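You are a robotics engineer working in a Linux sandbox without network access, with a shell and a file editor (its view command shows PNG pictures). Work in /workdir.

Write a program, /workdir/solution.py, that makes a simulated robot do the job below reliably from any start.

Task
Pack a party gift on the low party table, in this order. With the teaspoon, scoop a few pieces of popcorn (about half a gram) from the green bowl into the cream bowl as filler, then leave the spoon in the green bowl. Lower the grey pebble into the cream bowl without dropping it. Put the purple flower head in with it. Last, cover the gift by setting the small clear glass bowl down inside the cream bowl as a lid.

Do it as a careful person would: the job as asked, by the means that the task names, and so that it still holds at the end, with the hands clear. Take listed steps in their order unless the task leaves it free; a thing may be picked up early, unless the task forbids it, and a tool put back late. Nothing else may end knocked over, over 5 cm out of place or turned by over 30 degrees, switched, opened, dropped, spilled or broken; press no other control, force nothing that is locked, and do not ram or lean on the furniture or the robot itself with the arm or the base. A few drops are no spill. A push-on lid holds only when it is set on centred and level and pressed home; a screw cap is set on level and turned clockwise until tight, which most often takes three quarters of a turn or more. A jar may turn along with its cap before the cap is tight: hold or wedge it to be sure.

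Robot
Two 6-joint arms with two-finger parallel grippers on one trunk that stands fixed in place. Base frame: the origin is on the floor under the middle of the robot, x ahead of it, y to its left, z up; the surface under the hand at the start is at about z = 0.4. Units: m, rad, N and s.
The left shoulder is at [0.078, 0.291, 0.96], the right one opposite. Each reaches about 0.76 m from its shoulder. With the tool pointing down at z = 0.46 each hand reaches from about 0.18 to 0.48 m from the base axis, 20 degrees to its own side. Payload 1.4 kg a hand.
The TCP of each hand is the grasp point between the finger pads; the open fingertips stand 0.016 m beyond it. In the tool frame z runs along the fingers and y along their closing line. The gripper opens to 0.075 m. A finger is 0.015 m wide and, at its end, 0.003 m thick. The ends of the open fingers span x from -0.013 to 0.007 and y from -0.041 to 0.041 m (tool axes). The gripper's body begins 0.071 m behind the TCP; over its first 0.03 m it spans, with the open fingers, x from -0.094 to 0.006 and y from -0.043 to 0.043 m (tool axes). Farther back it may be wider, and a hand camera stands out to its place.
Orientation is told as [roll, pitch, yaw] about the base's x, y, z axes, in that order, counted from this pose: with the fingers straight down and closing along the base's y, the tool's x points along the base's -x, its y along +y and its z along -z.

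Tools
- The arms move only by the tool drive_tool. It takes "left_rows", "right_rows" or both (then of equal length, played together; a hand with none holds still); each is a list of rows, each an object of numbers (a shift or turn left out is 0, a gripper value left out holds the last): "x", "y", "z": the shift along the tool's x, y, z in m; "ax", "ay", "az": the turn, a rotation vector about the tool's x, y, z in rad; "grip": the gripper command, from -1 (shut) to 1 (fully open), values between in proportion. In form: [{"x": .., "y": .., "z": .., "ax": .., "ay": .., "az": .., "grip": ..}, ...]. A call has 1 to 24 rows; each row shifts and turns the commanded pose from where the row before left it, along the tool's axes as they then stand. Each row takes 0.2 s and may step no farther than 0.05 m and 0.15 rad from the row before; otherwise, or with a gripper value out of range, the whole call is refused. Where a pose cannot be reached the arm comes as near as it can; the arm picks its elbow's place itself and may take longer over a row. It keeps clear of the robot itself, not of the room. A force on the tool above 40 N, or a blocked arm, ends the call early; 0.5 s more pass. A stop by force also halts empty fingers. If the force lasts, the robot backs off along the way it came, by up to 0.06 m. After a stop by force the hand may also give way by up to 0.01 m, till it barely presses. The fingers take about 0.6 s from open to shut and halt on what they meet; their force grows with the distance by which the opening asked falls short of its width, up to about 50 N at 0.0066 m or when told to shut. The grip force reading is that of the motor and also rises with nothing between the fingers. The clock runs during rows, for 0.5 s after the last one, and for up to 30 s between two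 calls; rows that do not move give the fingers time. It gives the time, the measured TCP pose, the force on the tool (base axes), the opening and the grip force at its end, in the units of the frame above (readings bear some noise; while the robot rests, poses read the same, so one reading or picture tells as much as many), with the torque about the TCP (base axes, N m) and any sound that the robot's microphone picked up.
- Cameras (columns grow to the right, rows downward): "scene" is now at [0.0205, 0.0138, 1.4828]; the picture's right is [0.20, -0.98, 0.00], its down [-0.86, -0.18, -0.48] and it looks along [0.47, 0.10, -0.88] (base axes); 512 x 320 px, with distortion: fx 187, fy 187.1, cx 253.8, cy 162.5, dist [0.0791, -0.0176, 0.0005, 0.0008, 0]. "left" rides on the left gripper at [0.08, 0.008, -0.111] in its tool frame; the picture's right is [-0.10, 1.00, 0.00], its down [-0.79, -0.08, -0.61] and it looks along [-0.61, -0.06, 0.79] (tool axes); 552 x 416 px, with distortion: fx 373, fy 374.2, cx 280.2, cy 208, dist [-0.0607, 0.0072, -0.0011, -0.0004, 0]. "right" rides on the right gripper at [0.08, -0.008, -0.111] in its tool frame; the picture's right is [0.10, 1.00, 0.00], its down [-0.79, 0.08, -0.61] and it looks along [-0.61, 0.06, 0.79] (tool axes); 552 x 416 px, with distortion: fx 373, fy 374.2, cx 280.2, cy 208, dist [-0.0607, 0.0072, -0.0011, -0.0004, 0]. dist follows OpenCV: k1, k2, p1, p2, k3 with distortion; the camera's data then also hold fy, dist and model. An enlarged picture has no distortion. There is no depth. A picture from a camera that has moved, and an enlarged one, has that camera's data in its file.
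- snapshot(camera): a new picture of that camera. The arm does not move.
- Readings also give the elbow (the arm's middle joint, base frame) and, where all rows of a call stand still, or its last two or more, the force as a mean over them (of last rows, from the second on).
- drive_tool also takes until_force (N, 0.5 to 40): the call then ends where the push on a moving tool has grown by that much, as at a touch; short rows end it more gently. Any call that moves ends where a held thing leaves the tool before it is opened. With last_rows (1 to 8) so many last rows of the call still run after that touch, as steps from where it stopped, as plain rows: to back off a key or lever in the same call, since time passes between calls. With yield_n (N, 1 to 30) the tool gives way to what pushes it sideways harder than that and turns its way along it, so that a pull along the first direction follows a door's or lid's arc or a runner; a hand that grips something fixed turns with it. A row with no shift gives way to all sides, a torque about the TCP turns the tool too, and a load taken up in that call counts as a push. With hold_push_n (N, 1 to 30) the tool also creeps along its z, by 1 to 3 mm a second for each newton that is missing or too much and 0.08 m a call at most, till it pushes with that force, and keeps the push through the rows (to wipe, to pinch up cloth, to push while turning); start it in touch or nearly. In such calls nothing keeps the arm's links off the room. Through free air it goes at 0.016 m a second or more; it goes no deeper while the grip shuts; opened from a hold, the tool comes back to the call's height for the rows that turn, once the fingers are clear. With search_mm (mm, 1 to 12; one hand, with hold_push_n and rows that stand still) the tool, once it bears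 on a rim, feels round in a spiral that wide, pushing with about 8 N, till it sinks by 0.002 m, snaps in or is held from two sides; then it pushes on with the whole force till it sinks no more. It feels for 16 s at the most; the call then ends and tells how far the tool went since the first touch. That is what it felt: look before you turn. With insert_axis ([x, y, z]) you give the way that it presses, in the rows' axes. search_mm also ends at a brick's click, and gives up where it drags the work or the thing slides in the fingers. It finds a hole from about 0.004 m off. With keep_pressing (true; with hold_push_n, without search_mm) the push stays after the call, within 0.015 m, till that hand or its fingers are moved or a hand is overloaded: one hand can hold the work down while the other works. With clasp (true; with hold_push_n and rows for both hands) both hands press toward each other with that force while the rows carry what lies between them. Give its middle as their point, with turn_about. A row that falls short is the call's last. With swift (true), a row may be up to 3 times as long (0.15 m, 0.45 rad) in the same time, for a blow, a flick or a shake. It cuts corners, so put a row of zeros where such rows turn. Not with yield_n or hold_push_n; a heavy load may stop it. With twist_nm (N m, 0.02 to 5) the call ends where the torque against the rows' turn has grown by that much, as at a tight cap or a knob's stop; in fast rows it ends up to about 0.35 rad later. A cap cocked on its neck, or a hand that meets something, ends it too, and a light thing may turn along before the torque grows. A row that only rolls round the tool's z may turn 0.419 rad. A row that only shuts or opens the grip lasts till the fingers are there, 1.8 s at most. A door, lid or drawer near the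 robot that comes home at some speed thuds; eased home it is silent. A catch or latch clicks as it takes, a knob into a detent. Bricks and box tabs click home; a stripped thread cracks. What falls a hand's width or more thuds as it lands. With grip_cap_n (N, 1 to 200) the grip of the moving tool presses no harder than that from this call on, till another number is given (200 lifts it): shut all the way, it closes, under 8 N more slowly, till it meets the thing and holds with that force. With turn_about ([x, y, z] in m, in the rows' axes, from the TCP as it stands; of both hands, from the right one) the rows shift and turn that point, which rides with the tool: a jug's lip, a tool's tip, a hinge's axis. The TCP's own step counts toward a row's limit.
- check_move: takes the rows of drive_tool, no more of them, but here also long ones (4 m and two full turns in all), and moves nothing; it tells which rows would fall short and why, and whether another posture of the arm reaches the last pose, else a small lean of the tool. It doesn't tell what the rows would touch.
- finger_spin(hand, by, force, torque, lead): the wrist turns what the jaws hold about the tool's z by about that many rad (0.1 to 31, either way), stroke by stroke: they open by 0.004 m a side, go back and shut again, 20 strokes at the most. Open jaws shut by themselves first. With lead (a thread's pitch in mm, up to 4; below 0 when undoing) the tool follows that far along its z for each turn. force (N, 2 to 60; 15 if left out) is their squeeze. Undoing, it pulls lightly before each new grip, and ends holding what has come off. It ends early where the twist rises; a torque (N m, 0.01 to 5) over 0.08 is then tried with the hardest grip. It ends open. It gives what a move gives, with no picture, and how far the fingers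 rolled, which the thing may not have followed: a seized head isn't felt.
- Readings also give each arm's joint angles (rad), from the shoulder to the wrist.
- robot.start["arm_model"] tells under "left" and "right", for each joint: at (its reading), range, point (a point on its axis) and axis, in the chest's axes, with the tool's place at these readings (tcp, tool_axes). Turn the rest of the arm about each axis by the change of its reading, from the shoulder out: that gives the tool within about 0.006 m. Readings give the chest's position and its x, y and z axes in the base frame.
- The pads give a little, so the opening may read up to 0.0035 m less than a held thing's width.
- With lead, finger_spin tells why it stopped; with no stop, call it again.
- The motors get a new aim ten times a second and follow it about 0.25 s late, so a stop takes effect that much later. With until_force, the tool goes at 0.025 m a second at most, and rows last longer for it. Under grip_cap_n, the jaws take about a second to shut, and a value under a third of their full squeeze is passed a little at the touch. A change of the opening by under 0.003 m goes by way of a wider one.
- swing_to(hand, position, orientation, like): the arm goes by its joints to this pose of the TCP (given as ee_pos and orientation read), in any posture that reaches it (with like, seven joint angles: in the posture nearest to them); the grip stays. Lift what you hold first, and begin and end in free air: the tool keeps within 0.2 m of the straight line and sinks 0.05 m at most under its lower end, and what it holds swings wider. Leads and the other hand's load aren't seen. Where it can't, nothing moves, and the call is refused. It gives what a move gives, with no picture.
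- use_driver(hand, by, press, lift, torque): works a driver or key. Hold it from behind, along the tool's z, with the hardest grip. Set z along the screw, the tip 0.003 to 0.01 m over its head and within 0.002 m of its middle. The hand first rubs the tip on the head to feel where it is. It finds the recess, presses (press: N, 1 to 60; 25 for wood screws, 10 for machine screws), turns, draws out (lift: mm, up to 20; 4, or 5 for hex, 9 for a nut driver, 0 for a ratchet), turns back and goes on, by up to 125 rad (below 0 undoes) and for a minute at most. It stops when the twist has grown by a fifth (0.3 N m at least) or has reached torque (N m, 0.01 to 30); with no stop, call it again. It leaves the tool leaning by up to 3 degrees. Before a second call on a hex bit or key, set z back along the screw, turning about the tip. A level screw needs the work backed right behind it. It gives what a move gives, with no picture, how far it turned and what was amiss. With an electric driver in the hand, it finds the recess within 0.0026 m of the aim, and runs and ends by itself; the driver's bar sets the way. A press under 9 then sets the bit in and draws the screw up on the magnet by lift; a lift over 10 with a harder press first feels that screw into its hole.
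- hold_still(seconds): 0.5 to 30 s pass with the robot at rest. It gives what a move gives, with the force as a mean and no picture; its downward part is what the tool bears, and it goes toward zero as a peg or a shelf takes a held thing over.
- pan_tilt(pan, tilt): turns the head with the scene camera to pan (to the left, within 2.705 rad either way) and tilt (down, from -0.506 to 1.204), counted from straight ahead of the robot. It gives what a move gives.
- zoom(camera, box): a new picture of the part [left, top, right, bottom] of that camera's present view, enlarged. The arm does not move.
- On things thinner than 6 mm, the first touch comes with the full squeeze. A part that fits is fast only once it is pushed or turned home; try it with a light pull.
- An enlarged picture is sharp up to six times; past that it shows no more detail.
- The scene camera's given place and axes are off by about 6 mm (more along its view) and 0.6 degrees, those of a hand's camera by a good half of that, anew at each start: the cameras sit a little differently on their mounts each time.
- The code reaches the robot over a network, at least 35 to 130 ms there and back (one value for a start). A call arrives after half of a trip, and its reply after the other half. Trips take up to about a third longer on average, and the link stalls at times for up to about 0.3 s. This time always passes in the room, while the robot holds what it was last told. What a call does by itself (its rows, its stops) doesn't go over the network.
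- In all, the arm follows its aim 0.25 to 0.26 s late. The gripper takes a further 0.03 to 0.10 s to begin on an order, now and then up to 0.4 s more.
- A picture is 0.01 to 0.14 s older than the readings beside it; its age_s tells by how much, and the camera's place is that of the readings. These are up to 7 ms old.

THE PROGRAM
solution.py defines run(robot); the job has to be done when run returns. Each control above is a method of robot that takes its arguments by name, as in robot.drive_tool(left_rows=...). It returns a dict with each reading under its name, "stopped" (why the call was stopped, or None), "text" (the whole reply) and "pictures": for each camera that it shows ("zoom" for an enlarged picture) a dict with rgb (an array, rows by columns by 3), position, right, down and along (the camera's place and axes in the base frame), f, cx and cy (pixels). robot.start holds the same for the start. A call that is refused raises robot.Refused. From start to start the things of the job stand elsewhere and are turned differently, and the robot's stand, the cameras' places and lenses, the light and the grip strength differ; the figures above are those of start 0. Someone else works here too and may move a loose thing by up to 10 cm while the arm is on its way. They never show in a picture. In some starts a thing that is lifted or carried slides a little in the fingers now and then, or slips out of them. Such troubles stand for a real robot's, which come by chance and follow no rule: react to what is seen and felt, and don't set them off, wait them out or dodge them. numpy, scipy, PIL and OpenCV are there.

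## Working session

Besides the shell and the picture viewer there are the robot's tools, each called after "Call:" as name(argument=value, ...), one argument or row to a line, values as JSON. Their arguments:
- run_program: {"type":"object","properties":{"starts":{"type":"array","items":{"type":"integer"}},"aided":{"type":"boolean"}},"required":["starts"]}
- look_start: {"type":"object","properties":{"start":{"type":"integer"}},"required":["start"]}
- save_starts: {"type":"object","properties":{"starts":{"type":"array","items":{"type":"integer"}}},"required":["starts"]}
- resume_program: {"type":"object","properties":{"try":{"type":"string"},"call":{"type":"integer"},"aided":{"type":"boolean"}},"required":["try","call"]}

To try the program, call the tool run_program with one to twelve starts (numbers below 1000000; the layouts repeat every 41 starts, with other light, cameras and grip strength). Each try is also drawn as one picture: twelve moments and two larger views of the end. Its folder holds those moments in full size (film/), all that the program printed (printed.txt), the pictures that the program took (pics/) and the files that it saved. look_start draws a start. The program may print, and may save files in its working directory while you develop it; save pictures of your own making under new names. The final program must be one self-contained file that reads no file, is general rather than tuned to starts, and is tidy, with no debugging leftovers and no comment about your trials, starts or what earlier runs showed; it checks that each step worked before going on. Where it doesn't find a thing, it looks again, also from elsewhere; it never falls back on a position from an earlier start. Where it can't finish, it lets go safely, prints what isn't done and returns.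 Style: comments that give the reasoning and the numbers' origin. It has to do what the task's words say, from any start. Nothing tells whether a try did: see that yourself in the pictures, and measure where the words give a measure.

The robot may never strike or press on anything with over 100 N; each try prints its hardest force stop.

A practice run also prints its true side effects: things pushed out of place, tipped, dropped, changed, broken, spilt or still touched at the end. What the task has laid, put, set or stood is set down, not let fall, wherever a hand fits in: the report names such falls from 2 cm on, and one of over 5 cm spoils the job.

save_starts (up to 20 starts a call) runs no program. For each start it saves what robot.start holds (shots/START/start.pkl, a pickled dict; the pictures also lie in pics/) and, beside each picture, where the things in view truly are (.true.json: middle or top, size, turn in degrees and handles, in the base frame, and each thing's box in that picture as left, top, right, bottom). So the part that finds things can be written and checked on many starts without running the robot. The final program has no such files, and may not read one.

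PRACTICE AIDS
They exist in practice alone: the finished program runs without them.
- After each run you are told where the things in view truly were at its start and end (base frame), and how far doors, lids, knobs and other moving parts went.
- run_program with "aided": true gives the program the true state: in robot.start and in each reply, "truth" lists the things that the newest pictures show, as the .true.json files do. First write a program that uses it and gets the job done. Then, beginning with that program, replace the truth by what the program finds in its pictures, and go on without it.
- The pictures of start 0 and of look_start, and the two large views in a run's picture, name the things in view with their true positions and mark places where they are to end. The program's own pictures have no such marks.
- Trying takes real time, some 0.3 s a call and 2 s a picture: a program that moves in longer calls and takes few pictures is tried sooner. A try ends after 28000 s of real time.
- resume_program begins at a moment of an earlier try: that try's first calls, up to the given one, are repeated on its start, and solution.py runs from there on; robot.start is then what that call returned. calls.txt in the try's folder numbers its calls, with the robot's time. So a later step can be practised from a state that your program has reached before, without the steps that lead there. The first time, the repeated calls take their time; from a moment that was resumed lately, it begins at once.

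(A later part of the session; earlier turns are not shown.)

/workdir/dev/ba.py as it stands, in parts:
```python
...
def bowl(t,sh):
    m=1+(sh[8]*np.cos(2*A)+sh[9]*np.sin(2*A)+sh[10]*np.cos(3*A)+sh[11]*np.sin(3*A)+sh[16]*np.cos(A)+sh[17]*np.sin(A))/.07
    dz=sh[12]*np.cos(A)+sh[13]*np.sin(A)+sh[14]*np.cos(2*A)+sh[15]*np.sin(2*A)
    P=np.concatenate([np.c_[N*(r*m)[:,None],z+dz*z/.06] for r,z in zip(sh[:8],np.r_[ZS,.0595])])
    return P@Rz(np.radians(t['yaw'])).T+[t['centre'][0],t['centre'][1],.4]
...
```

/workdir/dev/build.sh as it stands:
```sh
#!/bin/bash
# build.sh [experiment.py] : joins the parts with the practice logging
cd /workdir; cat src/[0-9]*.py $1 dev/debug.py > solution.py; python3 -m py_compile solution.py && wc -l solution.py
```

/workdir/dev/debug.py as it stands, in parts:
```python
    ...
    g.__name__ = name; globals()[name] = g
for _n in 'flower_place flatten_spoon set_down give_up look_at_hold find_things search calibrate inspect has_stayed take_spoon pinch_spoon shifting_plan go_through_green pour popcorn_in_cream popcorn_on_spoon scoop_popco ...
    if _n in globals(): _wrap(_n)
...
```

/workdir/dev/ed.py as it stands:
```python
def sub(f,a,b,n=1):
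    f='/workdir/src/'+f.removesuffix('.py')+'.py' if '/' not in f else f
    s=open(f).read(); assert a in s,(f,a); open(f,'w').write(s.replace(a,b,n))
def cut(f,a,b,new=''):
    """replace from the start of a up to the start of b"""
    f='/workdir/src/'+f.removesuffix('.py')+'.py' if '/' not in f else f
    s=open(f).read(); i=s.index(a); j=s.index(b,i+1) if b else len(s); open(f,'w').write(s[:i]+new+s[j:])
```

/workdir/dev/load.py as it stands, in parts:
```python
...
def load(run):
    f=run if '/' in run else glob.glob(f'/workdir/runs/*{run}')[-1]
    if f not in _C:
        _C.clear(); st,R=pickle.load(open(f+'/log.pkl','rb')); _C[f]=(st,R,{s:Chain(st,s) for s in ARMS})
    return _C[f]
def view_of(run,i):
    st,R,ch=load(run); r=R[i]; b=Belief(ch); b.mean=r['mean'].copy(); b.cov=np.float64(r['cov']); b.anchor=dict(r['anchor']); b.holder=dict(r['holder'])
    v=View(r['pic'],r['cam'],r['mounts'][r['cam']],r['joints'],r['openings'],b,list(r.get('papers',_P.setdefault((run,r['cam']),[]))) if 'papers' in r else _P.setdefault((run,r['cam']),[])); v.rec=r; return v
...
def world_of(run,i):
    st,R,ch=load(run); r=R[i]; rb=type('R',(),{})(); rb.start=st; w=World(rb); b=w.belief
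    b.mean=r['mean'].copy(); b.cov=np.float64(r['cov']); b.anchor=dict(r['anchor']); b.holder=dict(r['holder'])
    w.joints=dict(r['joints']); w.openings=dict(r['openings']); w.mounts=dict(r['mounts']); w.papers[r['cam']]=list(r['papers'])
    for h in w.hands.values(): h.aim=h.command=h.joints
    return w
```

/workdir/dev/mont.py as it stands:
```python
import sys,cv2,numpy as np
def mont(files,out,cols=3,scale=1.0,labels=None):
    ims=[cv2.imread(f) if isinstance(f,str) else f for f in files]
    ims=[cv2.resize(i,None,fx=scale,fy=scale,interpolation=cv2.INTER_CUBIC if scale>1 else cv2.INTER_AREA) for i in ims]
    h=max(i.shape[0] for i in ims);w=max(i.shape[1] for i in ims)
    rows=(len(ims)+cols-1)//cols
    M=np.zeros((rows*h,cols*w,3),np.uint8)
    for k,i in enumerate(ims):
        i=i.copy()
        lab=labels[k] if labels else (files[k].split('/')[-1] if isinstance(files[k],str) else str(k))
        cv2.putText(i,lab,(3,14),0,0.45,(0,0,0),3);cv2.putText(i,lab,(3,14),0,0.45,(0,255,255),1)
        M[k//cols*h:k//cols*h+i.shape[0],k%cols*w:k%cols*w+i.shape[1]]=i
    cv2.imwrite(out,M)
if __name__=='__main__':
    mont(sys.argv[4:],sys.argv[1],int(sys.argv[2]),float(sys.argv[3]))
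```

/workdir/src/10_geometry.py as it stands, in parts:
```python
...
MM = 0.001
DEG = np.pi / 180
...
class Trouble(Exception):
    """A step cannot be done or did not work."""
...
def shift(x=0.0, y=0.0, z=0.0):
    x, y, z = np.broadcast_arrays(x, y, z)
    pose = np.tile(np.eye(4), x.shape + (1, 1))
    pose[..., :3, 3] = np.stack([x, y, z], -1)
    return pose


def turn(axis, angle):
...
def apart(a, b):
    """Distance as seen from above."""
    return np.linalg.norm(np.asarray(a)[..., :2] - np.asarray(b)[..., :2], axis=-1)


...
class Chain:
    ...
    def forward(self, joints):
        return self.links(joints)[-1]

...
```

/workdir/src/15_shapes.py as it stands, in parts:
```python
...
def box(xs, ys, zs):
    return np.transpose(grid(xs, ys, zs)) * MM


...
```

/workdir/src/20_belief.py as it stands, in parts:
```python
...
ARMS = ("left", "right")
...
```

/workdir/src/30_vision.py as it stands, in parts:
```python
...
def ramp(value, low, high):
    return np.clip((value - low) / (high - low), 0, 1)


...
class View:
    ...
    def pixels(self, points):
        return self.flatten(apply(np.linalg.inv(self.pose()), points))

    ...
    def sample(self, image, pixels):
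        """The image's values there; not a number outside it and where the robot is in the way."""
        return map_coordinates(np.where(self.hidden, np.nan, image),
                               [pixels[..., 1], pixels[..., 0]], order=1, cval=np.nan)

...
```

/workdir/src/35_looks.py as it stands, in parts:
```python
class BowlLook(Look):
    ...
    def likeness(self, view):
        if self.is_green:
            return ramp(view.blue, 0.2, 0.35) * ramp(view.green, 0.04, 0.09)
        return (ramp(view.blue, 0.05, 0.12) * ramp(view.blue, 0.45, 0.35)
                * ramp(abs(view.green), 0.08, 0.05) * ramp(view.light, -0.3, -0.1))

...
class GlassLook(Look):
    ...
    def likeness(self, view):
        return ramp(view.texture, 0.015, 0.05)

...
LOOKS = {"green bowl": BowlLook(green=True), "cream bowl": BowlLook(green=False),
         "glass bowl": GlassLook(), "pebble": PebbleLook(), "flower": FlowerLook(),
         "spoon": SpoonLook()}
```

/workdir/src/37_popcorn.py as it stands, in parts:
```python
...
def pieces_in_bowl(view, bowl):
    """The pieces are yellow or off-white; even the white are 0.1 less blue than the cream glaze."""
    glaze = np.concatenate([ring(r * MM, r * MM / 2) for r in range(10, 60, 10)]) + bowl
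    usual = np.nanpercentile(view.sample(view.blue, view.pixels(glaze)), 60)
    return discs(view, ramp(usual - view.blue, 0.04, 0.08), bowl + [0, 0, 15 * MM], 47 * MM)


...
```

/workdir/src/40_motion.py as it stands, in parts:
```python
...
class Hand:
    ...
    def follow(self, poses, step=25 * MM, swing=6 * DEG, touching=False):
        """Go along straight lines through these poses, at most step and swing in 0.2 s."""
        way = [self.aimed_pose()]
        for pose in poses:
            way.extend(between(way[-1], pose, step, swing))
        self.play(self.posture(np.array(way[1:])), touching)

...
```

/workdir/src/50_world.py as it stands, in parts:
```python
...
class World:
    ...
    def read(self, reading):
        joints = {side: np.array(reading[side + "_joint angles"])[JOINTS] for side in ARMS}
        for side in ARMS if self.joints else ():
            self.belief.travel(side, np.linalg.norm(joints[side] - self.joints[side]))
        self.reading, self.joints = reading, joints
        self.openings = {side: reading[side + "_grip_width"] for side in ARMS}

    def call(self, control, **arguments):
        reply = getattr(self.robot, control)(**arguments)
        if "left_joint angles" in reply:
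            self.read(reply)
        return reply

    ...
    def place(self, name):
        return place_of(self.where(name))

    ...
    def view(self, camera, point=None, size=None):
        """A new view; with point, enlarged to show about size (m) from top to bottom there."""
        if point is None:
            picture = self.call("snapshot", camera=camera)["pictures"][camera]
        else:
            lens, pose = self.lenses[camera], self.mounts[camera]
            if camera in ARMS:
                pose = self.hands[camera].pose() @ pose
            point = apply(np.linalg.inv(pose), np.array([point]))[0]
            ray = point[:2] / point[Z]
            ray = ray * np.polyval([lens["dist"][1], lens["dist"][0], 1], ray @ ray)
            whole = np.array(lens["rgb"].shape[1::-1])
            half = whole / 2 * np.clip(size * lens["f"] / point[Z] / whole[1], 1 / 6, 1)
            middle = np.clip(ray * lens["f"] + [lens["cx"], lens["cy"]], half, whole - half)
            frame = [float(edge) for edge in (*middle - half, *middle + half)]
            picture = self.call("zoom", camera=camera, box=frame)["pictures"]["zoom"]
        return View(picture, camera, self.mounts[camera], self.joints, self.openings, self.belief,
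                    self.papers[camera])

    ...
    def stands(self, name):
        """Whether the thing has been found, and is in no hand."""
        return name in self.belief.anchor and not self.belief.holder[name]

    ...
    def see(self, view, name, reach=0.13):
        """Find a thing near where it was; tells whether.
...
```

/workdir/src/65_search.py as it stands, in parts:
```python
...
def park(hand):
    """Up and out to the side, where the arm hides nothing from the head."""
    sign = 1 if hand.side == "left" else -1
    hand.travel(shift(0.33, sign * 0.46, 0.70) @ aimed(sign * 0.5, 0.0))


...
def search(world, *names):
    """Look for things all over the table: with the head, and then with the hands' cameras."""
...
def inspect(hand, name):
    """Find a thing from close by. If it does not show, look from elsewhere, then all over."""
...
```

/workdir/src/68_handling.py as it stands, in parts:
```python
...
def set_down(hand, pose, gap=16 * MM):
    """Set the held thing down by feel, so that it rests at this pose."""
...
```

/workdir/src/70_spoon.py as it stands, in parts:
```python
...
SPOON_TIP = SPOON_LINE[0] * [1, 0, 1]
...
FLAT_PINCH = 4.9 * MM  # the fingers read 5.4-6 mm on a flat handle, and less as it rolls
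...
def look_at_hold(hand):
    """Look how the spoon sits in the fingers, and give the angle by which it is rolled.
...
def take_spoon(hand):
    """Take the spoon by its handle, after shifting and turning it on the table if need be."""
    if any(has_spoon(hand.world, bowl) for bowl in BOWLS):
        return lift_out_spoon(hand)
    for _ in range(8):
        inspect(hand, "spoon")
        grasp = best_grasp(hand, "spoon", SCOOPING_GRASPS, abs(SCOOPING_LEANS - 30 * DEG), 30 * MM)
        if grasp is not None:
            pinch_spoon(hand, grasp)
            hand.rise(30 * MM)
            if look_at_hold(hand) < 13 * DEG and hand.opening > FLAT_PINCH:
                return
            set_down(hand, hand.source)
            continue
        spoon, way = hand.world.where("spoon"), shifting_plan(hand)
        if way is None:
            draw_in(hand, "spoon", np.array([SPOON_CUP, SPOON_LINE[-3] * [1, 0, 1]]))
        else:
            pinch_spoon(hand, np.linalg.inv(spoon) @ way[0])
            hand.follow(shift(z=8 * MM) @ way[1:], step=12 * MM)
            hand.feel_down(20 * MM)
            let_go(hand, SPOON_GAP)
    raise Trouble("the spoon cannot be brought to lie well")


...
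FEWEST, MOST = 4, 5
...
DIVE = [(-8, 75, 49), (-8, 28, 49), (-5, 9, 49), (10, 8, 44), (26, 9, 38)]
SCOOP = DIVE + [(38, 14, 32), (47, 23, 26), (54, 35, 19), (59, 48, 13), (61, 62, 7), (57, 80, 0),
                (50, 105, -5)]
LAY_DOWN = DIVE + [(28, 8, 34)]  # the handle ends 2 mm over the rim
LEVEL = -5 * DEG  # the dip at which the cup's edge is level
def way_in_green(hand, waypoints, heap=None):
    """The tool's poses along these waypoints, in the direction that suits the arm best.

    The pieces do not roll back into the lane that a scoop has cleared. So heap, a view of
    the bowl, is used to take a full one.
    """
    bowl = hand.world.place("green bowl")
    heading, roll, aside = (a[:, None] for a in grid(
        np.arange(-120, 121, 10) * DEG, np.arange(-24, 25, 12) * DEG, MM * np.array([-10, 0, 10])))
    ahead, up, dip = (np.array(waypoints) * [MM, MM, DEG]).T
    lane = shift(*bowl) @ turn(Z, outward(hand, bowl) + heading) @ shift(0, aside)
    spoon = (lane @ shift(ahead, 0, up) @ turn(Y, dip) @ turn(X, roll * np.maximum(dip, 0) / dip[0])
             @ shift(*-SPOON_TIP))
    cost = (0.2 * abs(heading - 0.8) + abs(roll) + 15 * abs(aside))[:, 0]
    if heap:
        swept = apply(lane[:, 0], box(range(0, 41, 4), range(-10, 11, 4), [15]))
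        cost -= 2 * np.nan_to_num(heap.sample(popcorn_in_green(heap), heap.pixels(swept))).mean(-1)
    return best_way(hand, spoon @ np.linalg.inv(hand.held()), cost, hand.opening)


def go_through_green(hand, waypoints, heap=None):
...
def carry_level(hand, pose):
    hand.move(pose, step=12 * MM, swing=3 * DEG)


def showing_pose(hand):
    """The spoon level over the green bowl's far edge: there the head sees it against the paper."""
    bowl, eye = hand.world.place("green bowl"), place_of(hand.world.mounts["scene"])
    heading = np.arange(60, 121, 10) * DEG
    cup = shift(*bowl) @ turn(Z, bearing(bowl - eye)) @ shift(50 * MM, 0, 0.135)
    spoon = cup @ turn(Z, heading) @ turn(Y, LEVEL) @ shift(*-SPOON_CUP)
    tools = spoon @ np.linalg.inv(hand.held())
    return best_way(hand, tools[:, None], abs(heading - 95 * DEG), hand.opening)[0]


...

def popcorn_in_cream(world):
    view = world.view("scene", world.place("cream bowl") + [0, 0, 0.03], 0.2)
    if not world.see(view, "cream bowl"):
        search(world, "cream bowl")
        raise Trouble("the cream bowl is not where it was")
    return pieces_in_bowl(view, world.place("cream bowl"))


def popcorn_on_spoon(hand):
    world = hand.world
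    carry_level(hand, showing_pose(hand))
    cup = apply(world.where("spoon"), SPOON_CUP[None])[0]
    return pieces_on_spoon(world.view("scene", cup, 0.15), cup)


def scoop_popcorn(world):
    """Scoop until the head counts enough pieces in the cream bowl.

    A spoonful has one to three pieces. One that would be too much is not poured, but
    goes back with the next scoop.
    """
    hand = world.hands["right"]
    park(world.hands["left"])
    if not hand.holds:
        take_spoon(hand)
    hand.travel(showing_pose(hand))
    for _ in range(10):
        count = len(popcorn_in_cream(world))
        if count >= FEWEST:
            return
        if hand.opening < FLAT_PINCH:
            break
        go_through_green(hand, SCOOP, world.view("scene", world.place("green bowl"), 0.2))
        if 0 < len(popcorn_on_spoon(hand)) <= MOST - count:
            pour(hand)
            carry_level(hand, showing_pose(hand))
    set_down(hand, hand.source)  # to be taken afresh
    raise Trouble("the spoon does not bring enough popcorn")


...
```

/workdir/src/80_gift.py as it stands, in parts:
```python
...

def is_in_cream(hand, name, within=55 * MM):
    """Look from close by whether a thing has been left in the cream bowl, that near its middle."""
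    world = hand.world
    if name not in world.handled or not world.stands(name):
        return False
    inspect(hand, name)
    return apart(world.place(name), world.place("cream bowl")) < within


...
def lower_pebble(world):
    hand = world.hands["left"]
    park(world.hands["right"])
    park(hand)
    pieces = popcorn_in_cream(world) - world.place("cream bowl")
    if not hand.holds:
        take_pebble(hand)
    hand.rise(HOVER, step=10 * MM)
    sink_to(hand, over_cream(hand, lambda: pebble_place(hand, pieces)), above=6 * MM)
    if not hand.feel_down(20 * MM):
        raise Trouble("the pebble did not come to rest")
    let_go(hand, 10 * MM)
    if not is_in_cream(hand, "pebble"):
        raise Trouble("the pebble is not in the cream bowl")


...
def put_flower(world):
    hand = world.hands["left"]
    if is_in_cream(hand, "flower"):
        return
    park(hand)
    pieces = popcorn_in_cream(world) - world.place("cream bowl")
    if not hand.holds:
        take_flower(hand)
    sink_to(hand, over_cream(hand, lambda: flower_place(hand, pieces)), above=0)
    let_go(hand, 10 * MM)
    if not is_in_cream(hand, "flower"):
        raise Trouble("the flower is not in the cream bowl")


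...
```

View /tmp/m.png

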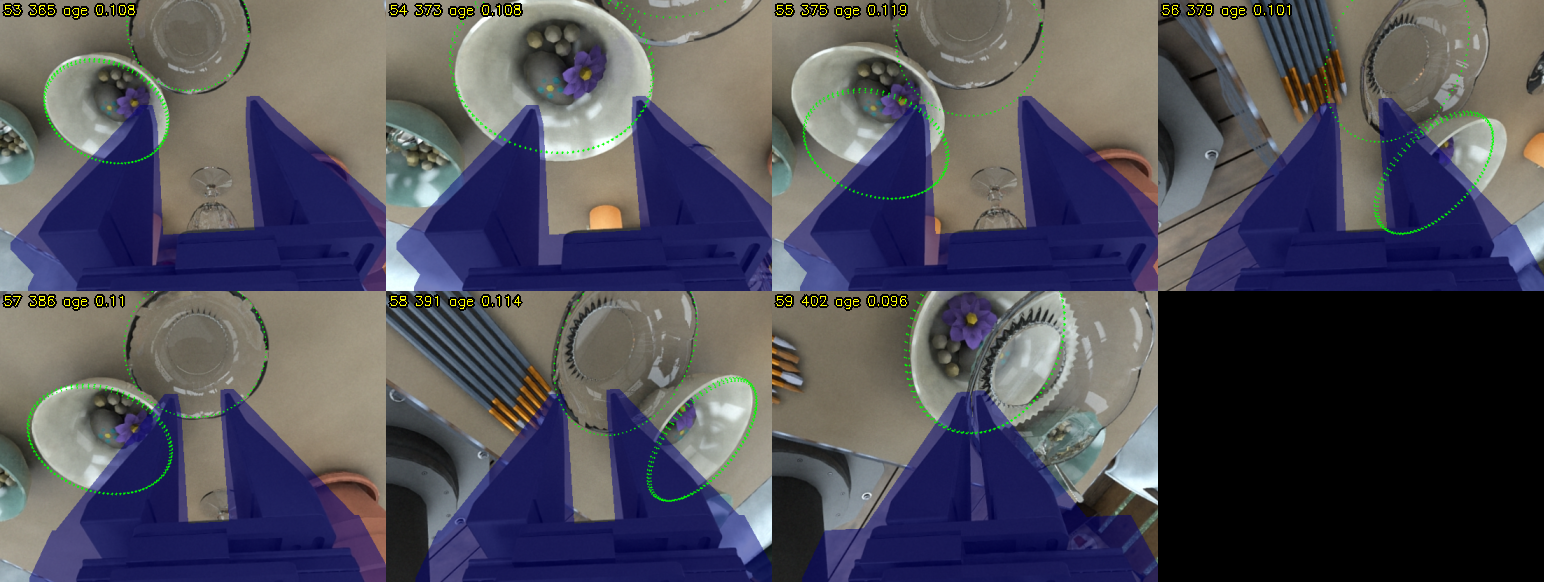

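```bash
cd /workdir; cat src/20_belief.py; sed -n 1,285p src/30_vision.py
```

```text
# --------------------------------------------------------------------------- belief

ARMS = ("left", "right")
THINGS = ("green bowl", "cream bowl", "glass bowl", "pebble", "flower", "spoon")

# Standard deviations of a thing's shift and turn along its own axes.
ON_TABLE = np.array([30 * MM, 30 * MM, 0.4 * MM, 0.2 * DEG, 0.2 * DEG, 20 * DEG])
IN_BOWL = np.array([30 * MM, 30 * MM, 1.5 * MM, 4 * DEG, 4 * DEG, 20 * DEG])
ANYHOW = np.array([30 * MM, 30 * MM, 15 * MM, 20 * DEG, 20 * DEG, 20 * DEG])


def jacobian(function, at, which):
    value = function(at)
    steps = np.eye(len(at))[which] * 1e-5
    return value, np.transpose([function(at + step) - value for step in steps]) / 1e-5


class Belief:
    """A Kalman filter over all that the readings and the first guesses get wrong.

    Every entry has six numbers. An arm has its joints' zero errors, and a part
    that changes with the posture ("give"). A camera has the error of its mount,
    a thing the offset from the pose at which it was first put down here.
    """

    def __init__(self, chains):
        spreads = {"scene camera": [6 * MM, 6 * MM, 10 * MM] + [0.6 * DEG] * 3}
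        for side in ARMS:
            spreads[side] = [1.2 * DEG] * 3 + [2 * DEG] * 3  # adds up to the stated 2-6 degrees
            spreads[side + " give"] = [0.25 * DEG] * 6
            spreads[side + " camera"] = [3.5 * MM, 3.5 * MM, 6 * MM] + [0.35 * DEG] * 3
        spreads.update({name: ON_TABLE for name in THINGS})
        self.slot = {name: np.arange(6) + 6 * k for k, name in enumerate(spreads)}
        self.spreads = {name: np.array(spread) for name, spread in spreads.items()}
        self.mean = np.zeros(6 * len(spreads))
        self.cov = np.diag(np.concatenate(list(spreads.values())) ** 2)
        self.chains = chains
        self.anchor = {}  # a thing's pose, in the base frame or in its holder's tool frame
        self.holder = {}

    def entry(self, name, state=None):
        return (self.mean if state is None else state)[self.slot[name]]

    def joint_error(self, side, state=None):
        return self.entry(side, state) + self.entry(side + " give", state)

    def tool(self, side, joints, state=None):
        return self.chains[side].forward(joints[side] + self.joint_error(side, state))

    def thing(self, name, joints, state=None):
        pose = self.anchor[name] @ nudge(self.entry(name, state))
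        return self.tool(self.holder[name], joints, state) @ pose if self.holder[name] else pose

    def put(self, name, pose, spread, holder=None):
        """Start afresh with a thing: it is at about this pose."""
        slot = self.slot[name]
        self.anchor[name], self.holder[name] = pose, holder
        self.mean[slot] = self.cov[slot] = self.cov[:, slot] = 0
        self.cov[slot, slot] = np.square(spread)

    def travel(self, side, distance):
        """The joints have turned this far (rad); a radian makes the give all but new."""
        slot, kept = self.slot[side + " give"], np.exp(-distance)
        self.mean[slot] *= kept
        self.cov[slot] *= kept
        self.cov[:, slot] *= kept
        self.cov[slot, slot] += (1 - kept**2) * self.spreads[side + " give"] ** 2

    def update(self, misfit, names, limit=np.inf):
        """Take in a measurement, unless it is too unlikely (chi-square over limit).

        misfit gives, for a state, the measurement's errors in standard deviations;
        names are the entries that it depends on.
        """
        which = np.concatenate([self.slot[name] for name in dict.fromkeys(names)])
        prior, state = self.cov[np.ix_(which, which)], self.mean
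        for _ in range(3):
            errors, slope = jacobian(misfit, state, which)
            weight = slope.T @ slope
            soften = np.linalg.inv(np.eye(len(which)) + weight @ prior)
            pull = soften @ slope.T @ (slope @ (state - self.mean)[which] - errors)
            state = self.mean + self.cov[:, which] @ pull
        if pull @ prior @ pull + np.sum(misfit(state) ** 2) > limit:
            return False
        self.mean = state
        self.cov = self.cov - self.cov[:, which] @ soften @ weight @ self.cov[which]
        self.cov = (self.cov + self.cov.T) / 2
        return True


# --------------------------------------------------------------------------- pictures

CAMERA_DOUBT = np.array([20 * MM] * 3 + [4 * DEG] * 3)  # of a thing's pose in a camera's frame


def ramp(value, low, high):
    return np.clip((value - low) / (high - low), 0, 1)


def camera_pose(picture):
    """The stated pose of a picture's camera: x to the right, y down, z along the view."""
    pose = shift(*picture["position"])
    axes = np.transpose([picture["right"], picture["down"], picture["along"]])
    pose[:3, :3] = Rotation.from_matrix(axes).as_matrix()
    return pose


class View:
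    """A picture without distortion, with its colours counted from the table paper's.

    Logarithms of colour ratios do not change in a shadow, and taking off the
    paper's own values removes the light's and the camera's cast. That leaves the
    maps blue (blue over red), green (green over both), light (brightness) and
    texture (how much the brightness varies from pixel to pixel).
    """

    def __init__(self, picture, camera, mount, joints, openings, belief, papers):
        self.camera, self.mount, self.belief = camera, mount, belief
        self.joints, self.openings = dict(joints), dict(openings)
        self.focal, self.centre = picture["f"], np.array([picture["cx"], picture["cy"]])
        self.rgb = picture["rgb"]
        if "dist" in picture:
            ideal = np.array([[self.focal, 0, self.centre[0]], [0, self.focal, self.centre[1]],
                              [0, 0, 1]])
            lens = ideal.copy()
            lens[1, 1] = picture["fy"]
            self.rgb = cv2.undistort(self.rgb, lens, np.array(picture["dist"]), None, ideal)
        self.hidden = self.robot_mask()
        red, green, blue = cv2.split(np.log(cv2.GaussianBlur(np.float32(self.rgb), (0, 0), 0.7) + 4))
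        colour = np.dstack([blue - red, green - (red + blue) / 2, green])
        papers.append(self.paper(colour))
        usual = np.median(papers, axis=0)  # stands in where a close view shows no paper
        paper = papers[-1] if abs(papers[-1] - usual)[0] < 0.12 else usual
        self.blue, self.green, self.light = cv2.split(colour - np.float32(paper))
        ripple = self.light - cv2.GaussianBlur(self.light, (0, 0), 1.5)
        self.texture = np.sqrt(cv2.GaussianBlur(ripple**2, (0, 0), 1))

    def pose(self, state=None):
        pose = self.mount @ nudge(self.belief.entry(self.camera + " camera", state))
        if self.camera in ARMS:
            pose = self.belief.tool(self.camera, self.joints, state) @ pose
        return pose

    def flatten(self, points):
        """Pixels of points given in the camera's frame."""
        return points[..., :2] / np.maximum(points[..., 2:], 0.01) * self.focal + self.centre

    def pixels(self, points):
        return self.flatten(apply(np.linalg.inv(self.pose()), points))

    def on_level(self, pixels, height):
        """Where the rays of these pixels meet the level plane at that height."""
        pose = self.pose()
        rays = np.c_[(pixels - self.centre) / self.focal, np.ones(len(pixels))] @ pose[:3, :3].T
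        return place_of(pose) + rays * (height - pose[Z, 3]) / np.minimum(rays[:, Z:], -0.05)

    def sample(self, image, pixels):
        """The image's values there; not a number outside it and where the robot is in the way."""
        return map_coordinates(np.where(self.hidden, np.nan, image),
                               [pixels[..., 1], pixels[..., 0]], order=1, cval=np.nan)

    def bare(self):
        """The pixels that show plain paper, lit or in a shadow."""
        paper = (abs(self.blue) < 0.08) & (abs(self.green) < 0.04) & (abs(self.light) < 0.35)
        return np.uint8(paper & ~self.hidden)

    def robot_mask(self):
        """Pixels that either arm covers, with a margin for what is not known of its place."""
        mask = np.zeros(self.rgb.shape[:2], np.uint8)
        to_camera = np.linalg.inv(self.pose())
        for side in ARMS:
            true_joints = self.joints[side] + self.belief.joint_error(side)
            *bends, tool = self.belief.chains[side].links(true_joints)
            parts = [apply(tool, part) for part in hand_parts(side, self.openings[side])]
            if side == self.camera:
                parts = parts[:3]
            else:
                cube = box(*[[-35, 35]] * 3)  # the links are about 7 cm thick
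                ends = [place_of(bend) + cube for bend in bends] + [parts[3]]
                parts += [np.r_[a, b] for a, b in zip(ends, ends[1:])]
            for part in parts:
                part = apply(to_camera, part)
                if part[:, Z].min() > 0.02:
                    cv2.fillConvexPoly(mask, cv2.convexHull(np.int32(self.flatten(part))), 1)
        return cv2.dilate(mask, np.ones((11, 11), np.uint8)) > 0

    def paper(self, colour):
        """The commonest colour of the table within the arms' reach, away from the bowls."""
        xs, ys = grid(np.arange(0.34, 0.64, 0.004), np.arange(-0.34, 0.38, 0.004))
        points = np.c_[xs, ys, np.full(len(xs), TABLE)]
        for name in ("green bowl", "cream bowl"):
            if name in self.belief.anchor:
                points = points[apart(points, place_of(self.belief.thing(name, self.joints))) > 0.1]
        pixels = self.pixels(points)
        values = np.transpose([self.sample(channel, pixels) for channel in cv2.split(colour)])
        values = values[np.isfinite(values[:, 0])]
        if len(values) < 100:
            values = colour[~self.hidden]
        scale = np.array([0.04, 0.02, 0.25])  # how much the paper itself varies
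        values = values[::max(len(values) // 600, 1)]
        alike = np.linalg.norm((values[:, None] - values) / scale, axis=-1) < 1
        return values[alike[alike.sum(1).argmax()]].mean(0)


class Look:
    """What a thing looks like, and how to find it in a view.

    Finding has two stages: a template of its outline is laid over the view as
    seen on a level plane, and from the best place the outline is drawn onto the
    picture's edges.
    """

    cell = 2 * MM  # of the level map
    band = 10 * MM  # width of the surround that has to look different
    border = 1.0  # how far in from the outline the thing has its look
    yaws = np.zeros(1)
    least_score = 0.3
    least_share = 0.75  # of the outline in view that has to lie on edges
    least_step = 0.3
    roughness = 0.3 * MM  # how far the true outline may lie from the model's
    convex = True

    def __init__(self, points, height):
        self.points, self.height = points, height

    def likeness(self, view):
        """How much each pixel looks like the thing, from 0 to 1."""
        raise NotImplementedError

    def contrast(self, view):
        """A map that steps down at the thing's outline."""
        return self.likeness(view)

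    def contour(self, flat):
        """Indices of the model's points that go round its outline, given their 2D places."""
        return cv2.convexHull(np.float32(flat), returnPoints=False)[:, 0] if self.convex \
            else np.arange(len(flat))

    def template(self, yaw, sight):
        """Weights for the level map: positive on the thing, negative around it."""
        points = apply(turn(Z, yaw), self.points)
        flat = points[:, :2] - sight[:2] / sight[Z] * (points[:, Z:] - self.height)
        half = int((abs(flat).max() + self.band) / self.cell) + 2
        inside = np.zeros((2 * half + 1,) * 2, np.uint8)
        corners = np.int32(16 * (flat[self.contour(flat), ::-1] / self.cell + half))
        cv2.fillPoly(inside, [corners], 1, shift=4)
        away = cv2.distanceTransform(1 - inside, cv2.DIST_L2, 3) * self.cell
        inside = inside * (cv2.distanceTransform(inside, cv2.DIST_L2, 3) * self.cell < self.border)
        around = (away > self.cell) & (away <= self.cell + self.band)
        return np.float32(inside / inside.sum() - around / around.sum())

    def scores(self, view, pixels, sight):
        """For each of the yaws, how well the thing fits at each place of the level map."""
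        seen = np.float32(np.nan_to_num(view.sample(self.likeness(view), pixels) - 0.5))
        for yaw in self.yaws:
            yield cv2.filter2D(seen, -1, self.template(yaw, sight))

    def spot(self, view, middle, reach):
        """The best place within reach of middle for the thing to stand at, on middle's level.

        Gives its pose and a score, which is 1 for a perfect match in full view.
        """
        steps = np.arange(-reach - 0.08, reach + 0.08, self.cell)
        xs, ys = np.meshgrid(middle[X] + steps, middle[Y] + steps, indexing="ij")
        points = np.dstack([xs, ys, np.full(xs.shape, middle[Z] + self.height)])
        sight = middle - place_of(view.pose())
        within, best = apart(points, middle) <= reach, (-1, None)
        for yaw, scores in zip(self.yaws, self.scores(view, view.pixels(points), sight)):
            scores = np.where(within, scores, -1)
            k = np.unravel_index(scores.argmax(), scores.shape)
            if scores[k] > best[0]:
                best = scores[k], shift(xs[k], ys[k], middle[Z]) @ turn(Z, yaw)
        return best[1], float(best[0])

    def outline(self, view, pose, count=140):
        """Points evenly round the outline of the thing at pose (camera frame), with normals."""
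        flat = view.flatten(apply(pose, self.points))
        order = self.contour(flat)
        order = np.r_[order, order[0]]
        sides = np.diff(flat[order], axis=0)
        way = np.r_[0, np.cumsum(np.linalg.norm(sides, axis=1) + 1e-9)]
        at = (np.arange(count) + 0.5) * way[-1] / count
        points = np.transpose([np.interp(at, way, column) for column in self.points[order].T])
        sides = sides[np.searchsorted(way, at) - 1]
        outward = np.sign(cv2.contourArea(np.float32(flat[order]), True))
        return points, outward * sides[:, ::-1] * [1, -1] / np.linalg.norm(sides, axis=1)[:, None]

    def clean(self, view, rays):
        """Whether the picture is as it should be around an edge at each step of these rays."""
        return True

    def edges(self, view, contrast, pixels, normals, reach):
        """The strongest step within reach (pixels) along each normal: its offset, or nan."""
        steps = np.arange(-reach, reach + 0.1, 0.5)

        def rays(offset):
            return pixels[:, None] + (steps + offset)[:, None] * normals[:, None]

        drop = sum(view.sample(contrast, rays(-d)) - view.sample(contrast, rays(d))
                   for d in (0.7, 1.7)) / 2
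        shown = np.isfinite(drop[:, len(steps) // 2])
        drop = np.nan_to_num(drop) * self.clean(view, rays) * (1 - 0.3 * (steps / reach) ** 2)
        top = drop.max(1, keepdims=True)
        peak = np.maximum(drop - 0.6 * top, 0) * (abs(steps - steps[drop.argmax(1), None]) < 2.2)
        offsets = peak @ steps / (peak.sum(1) + 1e-9)
        return np.where(shown & (top[:, 0] > self.least_step), offsets, np.nan), shown

    def trace(self, view, pose, spread):
        """Draw the outline onto the edges, from about this pose. Gives a Sighting or None."""
        start = np.linalg.inv(view.pose()) @ pose
        scale = view.focal / max(start[Z, 3], 0.05)  # pixels per metre
        contrast, six = self.contrast(view), np.zeros(6)
        for reach in np.maximum(self.band * scale * np.array([1, 0.7, 0.5, 0.3, 0.2]), 2.5):
            points, normals = self.outline(view, start @ nudge(six))
            pixels = view.flatten(apply(start @ nudge(six), points))
            offsets, shown = self.edges(view, contrast, pixels, normals, reach)
            hit = np.isfinite(offsets)
            if hit.sum() < 15:
                return None
            sighting = Sighting(view, points[hit], normals[hit],
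                                pixels[hit] + offsets[hit, None] * normals[hit])
            noise = max(np.hypot(0.5, self.roughness * scale), reach / 6)
            six = sighting.fit(start, six, spread, noise, alike=5)
        good = abs(sighting.errors(start @ nudge(six))) < 2.5 * noise
        sighting = Sighting(view, sighting.points[good], sighting.normals[good],
                            sighting.pixels[good])
        sighting.pose = pose @ nudge(six)
        sighting.noise = noise * np.sqrt(max(good.sum() / 15, 1))  # worth 15 separate points
        sighting.shown, sighting.share = shown.mean(), good.sum() / shown.sum()
        return sighting

    def find(self, view, middle, reach, last=None):
        """A Sighting of the thing within reach of middle, or None.

        last is its pose so far. There it is traced even if too little shows for the template.
        """
        pose, score = self.spot(view, middle, reach)
        starts = [pose] * (score > self.least_score) + [last] * (last is not None)
        sightings = [self.trace(view, start, CAMERA_DOUBT) for start in starts]
        sighting = max((s for s in sightings if s and s.share > self.least_share and s.shown > 0.3),
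                       key=lambda s: s.share, default=None)
        if sighting is None:
            return None
        sighting.score = score
        return sighting


class Sighting:
    """Points of a thing's model, and the edges in a view that they belong on."""

    def __init__(self, view, points, normals, pixels):
        self.view, self.points, self.normals, self.pixels = view, points, normals, pixels
        self.pose = None  # of the thing, as this view alone has it
        self.noise = 1.0  # of each point, in pixels
        self.shown = 1.0  # share of the outline that is in view
        self.share = 1.0  # share of that which lies on edges
        self.score = 0.0  # of the template

    def errors(self, pose):
        """Distances (pixels) from the edges, with the thing at pose in the camera's frame."""
        return np.sum((self.view.flatten(apply(pose, self.points)) - self.pixels) * self.normals, 1)

    def fit(self, start, six, spread, noise, alike=1):
        """Improve the offset six from the pose start, giving little weight to stray points.

        alike is the number of neighbouring points that err together.
        """
        for _ in range(3):
            errors, slope = jacobian(lambda s: self.errors(start @ nudge(s)), six, range(6))
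            weighed = slope.T / (noise**2 + errors**2) / alike
            six = six - np.linalg.solve(weighed @ slope + np.diag(spread**-2.0),
                                        weighed @ errors + six / spread**2)
        return six
```

```bash
cd /workdir; python - <<'E'
exec(open('/workdir/dev/load.py').read())
np.set_printoptions(precision=3)
run='026_start14'; st,R,ch=load(run); D=pickle.load(open('/workdir/runs/026_start14/drv.pkl','rb'))
for a,j,r in D:
    if 368<r['time_s']<380: print(r['time_s'],len(a.get('left_rows',[])),j['left'],r['left_ee_pos'],r['left_orientation'],r['left_ft_force'])
for i in (54,55,56): print(i,R[i]['t'],R[i]['joints']['left'],R[i]['pic']['position'],R[i]['pic']['along'],(ch['left'].forward(R[i]['joints']['left'])@R[i]['mounts']['left'])[:3,2:].T)
print([ (a['left_rows']) for a,j,r in D if 374<r['time_s']<375])
print(R[55]['pic'].keys())
E
grep -n "^3[67][0-9]\." runs/026_start14/calls.txt | head; sed -n 1,3p runs/026_start14/calls.txt | cut -c1-200
```

```text
368.6 12 [-0.525  0.782  1.957  0.332  1.553 -0.098] [0.3457, 0.4672, 0.7028] [-0.011, -0.073, 0.427] [2.8, 1.1, -2.7]
372.7 17 [ 0.634  1.792  0.56   0.538  1.543 -0.047] [0.4703, -0.0049, 0.5287] [-0.016, -0.253, -0.682] [-2.2, 1.9, 1.6]
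374.6 4 [ 0.478  1.484  1.134  0.428  1.548 -0.056] [0.4474, 0.098, 0.5574] [-0.017, -0.098, -0.534] [7.9, -5.2, -7.3]
375.9 1 [ 0.478  1.482  1.15   0.426  1.55  -0.056] [0.4426, 0.1007, 0.5558] [-0.017, -0.086, -0.534] [3.8, -1.8, -3.8]
379.2 13 [ 0.801  1.564  1.915 -0.803  1.845 -1.004] [0.3541, 0.1126, 0.5] [0.534, -0.038, -1.751] [-0.1, -0.4, 3.7]
54 372.7 [ 0.634  1.792  0.56   0.538  1.543 -0.047] [0.39  0.071 0.612] [ 0.558 -0.549 -0.623] [[ 0.565 -0.554 -0.612]
 [ 0.393  0.07   0.614]]
55 374.6 [ 0.478  1.484  1.134  0.428  1.548 -0.056] [0.372 0.153 0.658] [ 0.55  -0.41  -0.728] [[ 0.55  -0.412 -0.726]
 [ 0.373  0.153  0.658]]
56 379.2 [ 0.801  1.564  1.915 -0.803  1.845 -1.004] [0.32  0.205 0.595] [ 0.232 -0.689 -0.686] [[ 0.231 -0.688 -0.688]
 [ 0.321  0.206  0.595]]
[[{'x': 0.004426128116473693, 'y': 0.021965496205110846, 'z': -0.016640818020510206, 'ax': -0.009758796909244598, 'ay': 0.015227622590120442, 'az': -0.04463264229399393}, {'x': 0.018227633847609226, 'y': 0.01982097287879031, 'z': -0.01067672309026202, 'ax': -0.01568450088309807, 'ay': 0.03993858080549249, 'az': -0.030512110761448177}, {'x': 0.02104803549762657, 'y': 0.016743734868169713, 'z': -0.011511956795550893, 'ax': -0.004331713350822078, 'ay': 0.03961165115078752, 'az': -0.039711291837360094}, {'x': 0.02382991196536205, 'y': 0.015949387172174312, 'z': -0.012281366378182779, 'ax': -0.0043656249651046995, 'ay': 0.039644305937483165, 'az': -0.0388032046563263}]]
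dict_keys(['position', 'right', 'down', 'along', 'f', 'cx', 'cy', 'fy', 'dist', 'model', 'age_s', 'rgb'])
1 2.6 s drive_tool
2 5.0 s drive_tool
3 6.3 s pan_tilt
```

```bash
cd /workdir; cat dev/ed.py; cat > /tmp/e.py <<'E'
exec(open('/workdir/dev/ed.py').read())
sub('50_world','''        if point is None:
            picture = self.call("snapshot", camera=camera)["pictures"][camera]
''','''        if camera in ARMS:  # the soft arm creeps on after a move, and a picture is up to 0.14 s old
            self.call("hold_still", seconds=0.5)
        if point is None:
            picture = self.call("snapshot", camera=camera)["pictures"][camera]
''')
sub('70_spoon','''    for _ in range(8):
        inspect(hand, "spoon")
''','''    tolerance = 13 * DEG
    for _ in range(8):
        inspect(hand, "spoon")
''')
sub('70_spoon','''            if look_at_hold(hand) < 13 * DEG and hand.opening > FLAT_PINCH:
                return
            set_down(hand, hand.source)
''','''            if look_at_hold(hand) < tolerance and hand.opening > FLAT_PINCH:
                return
            set_down(hand, hand.source)
            tolerance += 7 * DEG  # glare can feign a roll, and a slightly rolled spoon still scoops
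''')
sub('70_spoon','''SCOOP = DIVE + [(38, 14, 32), (47, 23, 26), (54, 35, 19), (59, 48, 13), (61, 62, 7), (57, 80, 0),
                (50, 105, -5)]
''','''SCOOP = DIVE + [(38, 14, 32), (47, 23, 26), (54, 35, 19), (59, 48, 13), (61, 62, 7), (55, 72, 5),
                (35, 60, 22), (35, 105, -5)]  # the last nod sheds what hangs over the cup's edge
''')
sub('70_spoon','''    spoon = (lane @ shift(ahead, 0, up) @ turn(Y, dip) @ turn(X, roll * np.maximum(dip, 0) / dip[0])
             @ shift(*-SPOON_TIP))
''','''    spoon = (lane @ shift(ahead, 0, up) @ turn(Y, dip) @ turn(X, roll * ramp(dip, 0, 49 * DEG))
             @ shift(*-SPOON_TIP))
''')
sub('70_spoon','''def showing_pose(hand):''','''def tip_back(hand, dip):
    """Dip the spoon over the green bowl (degrees), so that the topmost pieces fall back."""
    way = way_in_green(hand, [(35, 105, -5), (25, 50, dip), (35, 105, -5)])
    carry_level(hand, way[0])
    hand.follow(way[1:], step=8 * MM, swing=4 * DEG)


def showing_pose(hand):''')
cut('70_spoon','def popcorn_in_cream(world):','def popcorn_on_spoon(hand):','''def view_of_cream(world):
    view = world.view("scene", world.place("cream bowl") + [0, 0, 0.03], 0.2)
    if not world.see(view, "cream bowl"):
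        search(world, "cream bowl")
        raise Trouble("the cream bowl is not where it was")
    return view


def popcorn_in_cream(world):
    return pieces_in_bowl(view_of_cream(world), world.place("cream bowl"))


''')
sub('70_spoon','''def scoop_popcorn(world):
    """Scoop until the head counts enough pieces in the cream bowl.

    A spoonful has one to three pieces. One that would be too much is not poured, but
    goes back with the next scoop.
    """
''','''def spoonful(hand, most):
    """Scoop, and tip back what is too much. Tells whether one to most pieces are on the spoon."""
    world = hand.world
    go_through_green(hand, SCOOP, world.view("scene", world.place("green bowl"), 0.2))
    count = len(popcorn_on_spoon(hand))
    for dip in (32, 41, 49):
        if count > most:
            tip_back(hand, dip)
            count = len(popcorn_on_spoon(hand))
    return 0 < count <= most


def scoop_popcorn(world):
    """Bring spoonfuls until the head counts enough pieces in the cream bowl."""
''')
sub('70_spoon','''        go_through_green(hand, SCOOP, world.view("scene", world.place("green bowl"), 0.2))
        if 0 < len(popcorn_on_spoon(hand)) <= MOST - count:
''','''        if spoonful(hand, MOST - count):
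''')
sub('80_gift','''def is_in_cream(hand, name, within=55 * MM):
    """Look from close by whether a thing has been left in the cream bowl, that near its middle."""
    world = hand.world
    if name not in world.handled or not world.stands(name):
        return False
    inspect(hand, name)
    return apart(world.place(name), world.place("cream bowl")) < within
''','''def is_in_cream(hand, name, within):
    """Look from close by whether a thing lies in the cream bowl, that near its middle."""
    inspect(hand, name)
    return apart(hand.world.place(name), hand.world.place("cream bowl")) < within


def has_flower(hand):
    """Look with the head for purple in the cream bowl: on its edge the flower still shows 5 cm2."""
    park(hand)
    view = view_of_cream(hand.world)
    spots = box(range(-55, 56, 2), range(-55, 56, 2), [30])
    spots = spots[apart(spots, [0, 0]) < 55 * MM] + hand.world.place("cream bowl")
    purple = view.sample(LOOKS["flower"].likeness(view), view.pixels(spots))
    return np.nansum(purple) * (2 * MM) ** 2 > 250 * MM**2
''')
sub('80_gift','''    if not is_in_cream(hand, "pebble"):''','''    if not is_in_cream(hand, "pebble", within=55 * MM):''')
sub('80_gift','''    if is_in_cream(hand, "flower"):
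        return
    park(hand)
''','''    if has_flower(hand):
        return
''')
sub('80_gift','''    if not is_in_cream(hand, "flower"):''','''    if not has_flower(hand):''')
E
python /tmp/e.py; sed -i "s/'flower_place flatten_spoon/'tip_back has_flower flower_place flatten_spoon/" dev/debug.py
python - <<'E'
exec(open('/workdir/dev/load.py').read())
for run in sorted(glob.glob('/workdir/runs/02[56]_*')):
    if not os.path.exists(run+'/log.pkl'): continue
    st,R,ch=load(run); out=[]
    for i,r in enumerate(R):
        if r['cam']=='scene' and (r['tag']=='END' or r['tag'].endswith('put_flower/popcorn_in_cream')):
            w=world_of(run,i); v=view_of(run,i); v.belief=w.belief
            spots = box(range(-55, 56, 2), range(-55, 56, 2), [30]); spots = spots[apart(spots, [0, 0]) < 55 * MM] + w.place("cream bowl")
            out.append('%s %d'%(r['tag'][:3],4*np.nansum(v.sample(LOOKS["flower"].likeness(v), v.pixels(spots)))))
    print(run[-11:],out)
E
```

```text
def sub(f,a,b,n=1):
    f='/workdir/src/'+f.removesuffix('.py')+'.py' if '/' not in f else f
    s=open(f).read(); assert a in s,(f,a); open(f,'w').write(s.replace(a,b,n))
def cut(f,a,b,new=''):
    """replace from the start of a up to the start of b"""
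    f='/workdir/src/'+f.removesuffix('.py')+'.py' if '/' not in f else f
    s=open(f).read(); i=s.index(a); j=s.index(b,i+1) if b else len(s); open(f,'w').write(s[:i]+new+s[j:])
/025_start0 ['put 0', 'put 0']
/025_start1 ['put 0', 'put 0']
/025_start3 ['put 0', 'put 0']
/025_start4 ['put 0', 'put 0', 'put 0']
/025_start5 ['put 0']
/025_start6 ['put 0']
/025_start7 []
/025_start8 ['put 0']
026_start10 ['put 0', 'END 1275']
026_start11 ['END 0']
026_start13 ['put 0', 'END 1149']
026_start14 ['put 0', 'END 1328']
026_start15 ['put 0', 'END 412']
026_start17 ['put 0', 'END 780']
026_start18 ['put 0', 'END 1729']
/026_start4 ['put 0', 'END 1010']
/026_start6 ['put 0', 'END 1064']
/026_start7 ['put 0', 'END 1379']
```

```bash
cd /workdir; dev/build.sh; python -c "import solution"
```

```text
2268 solution.py
```

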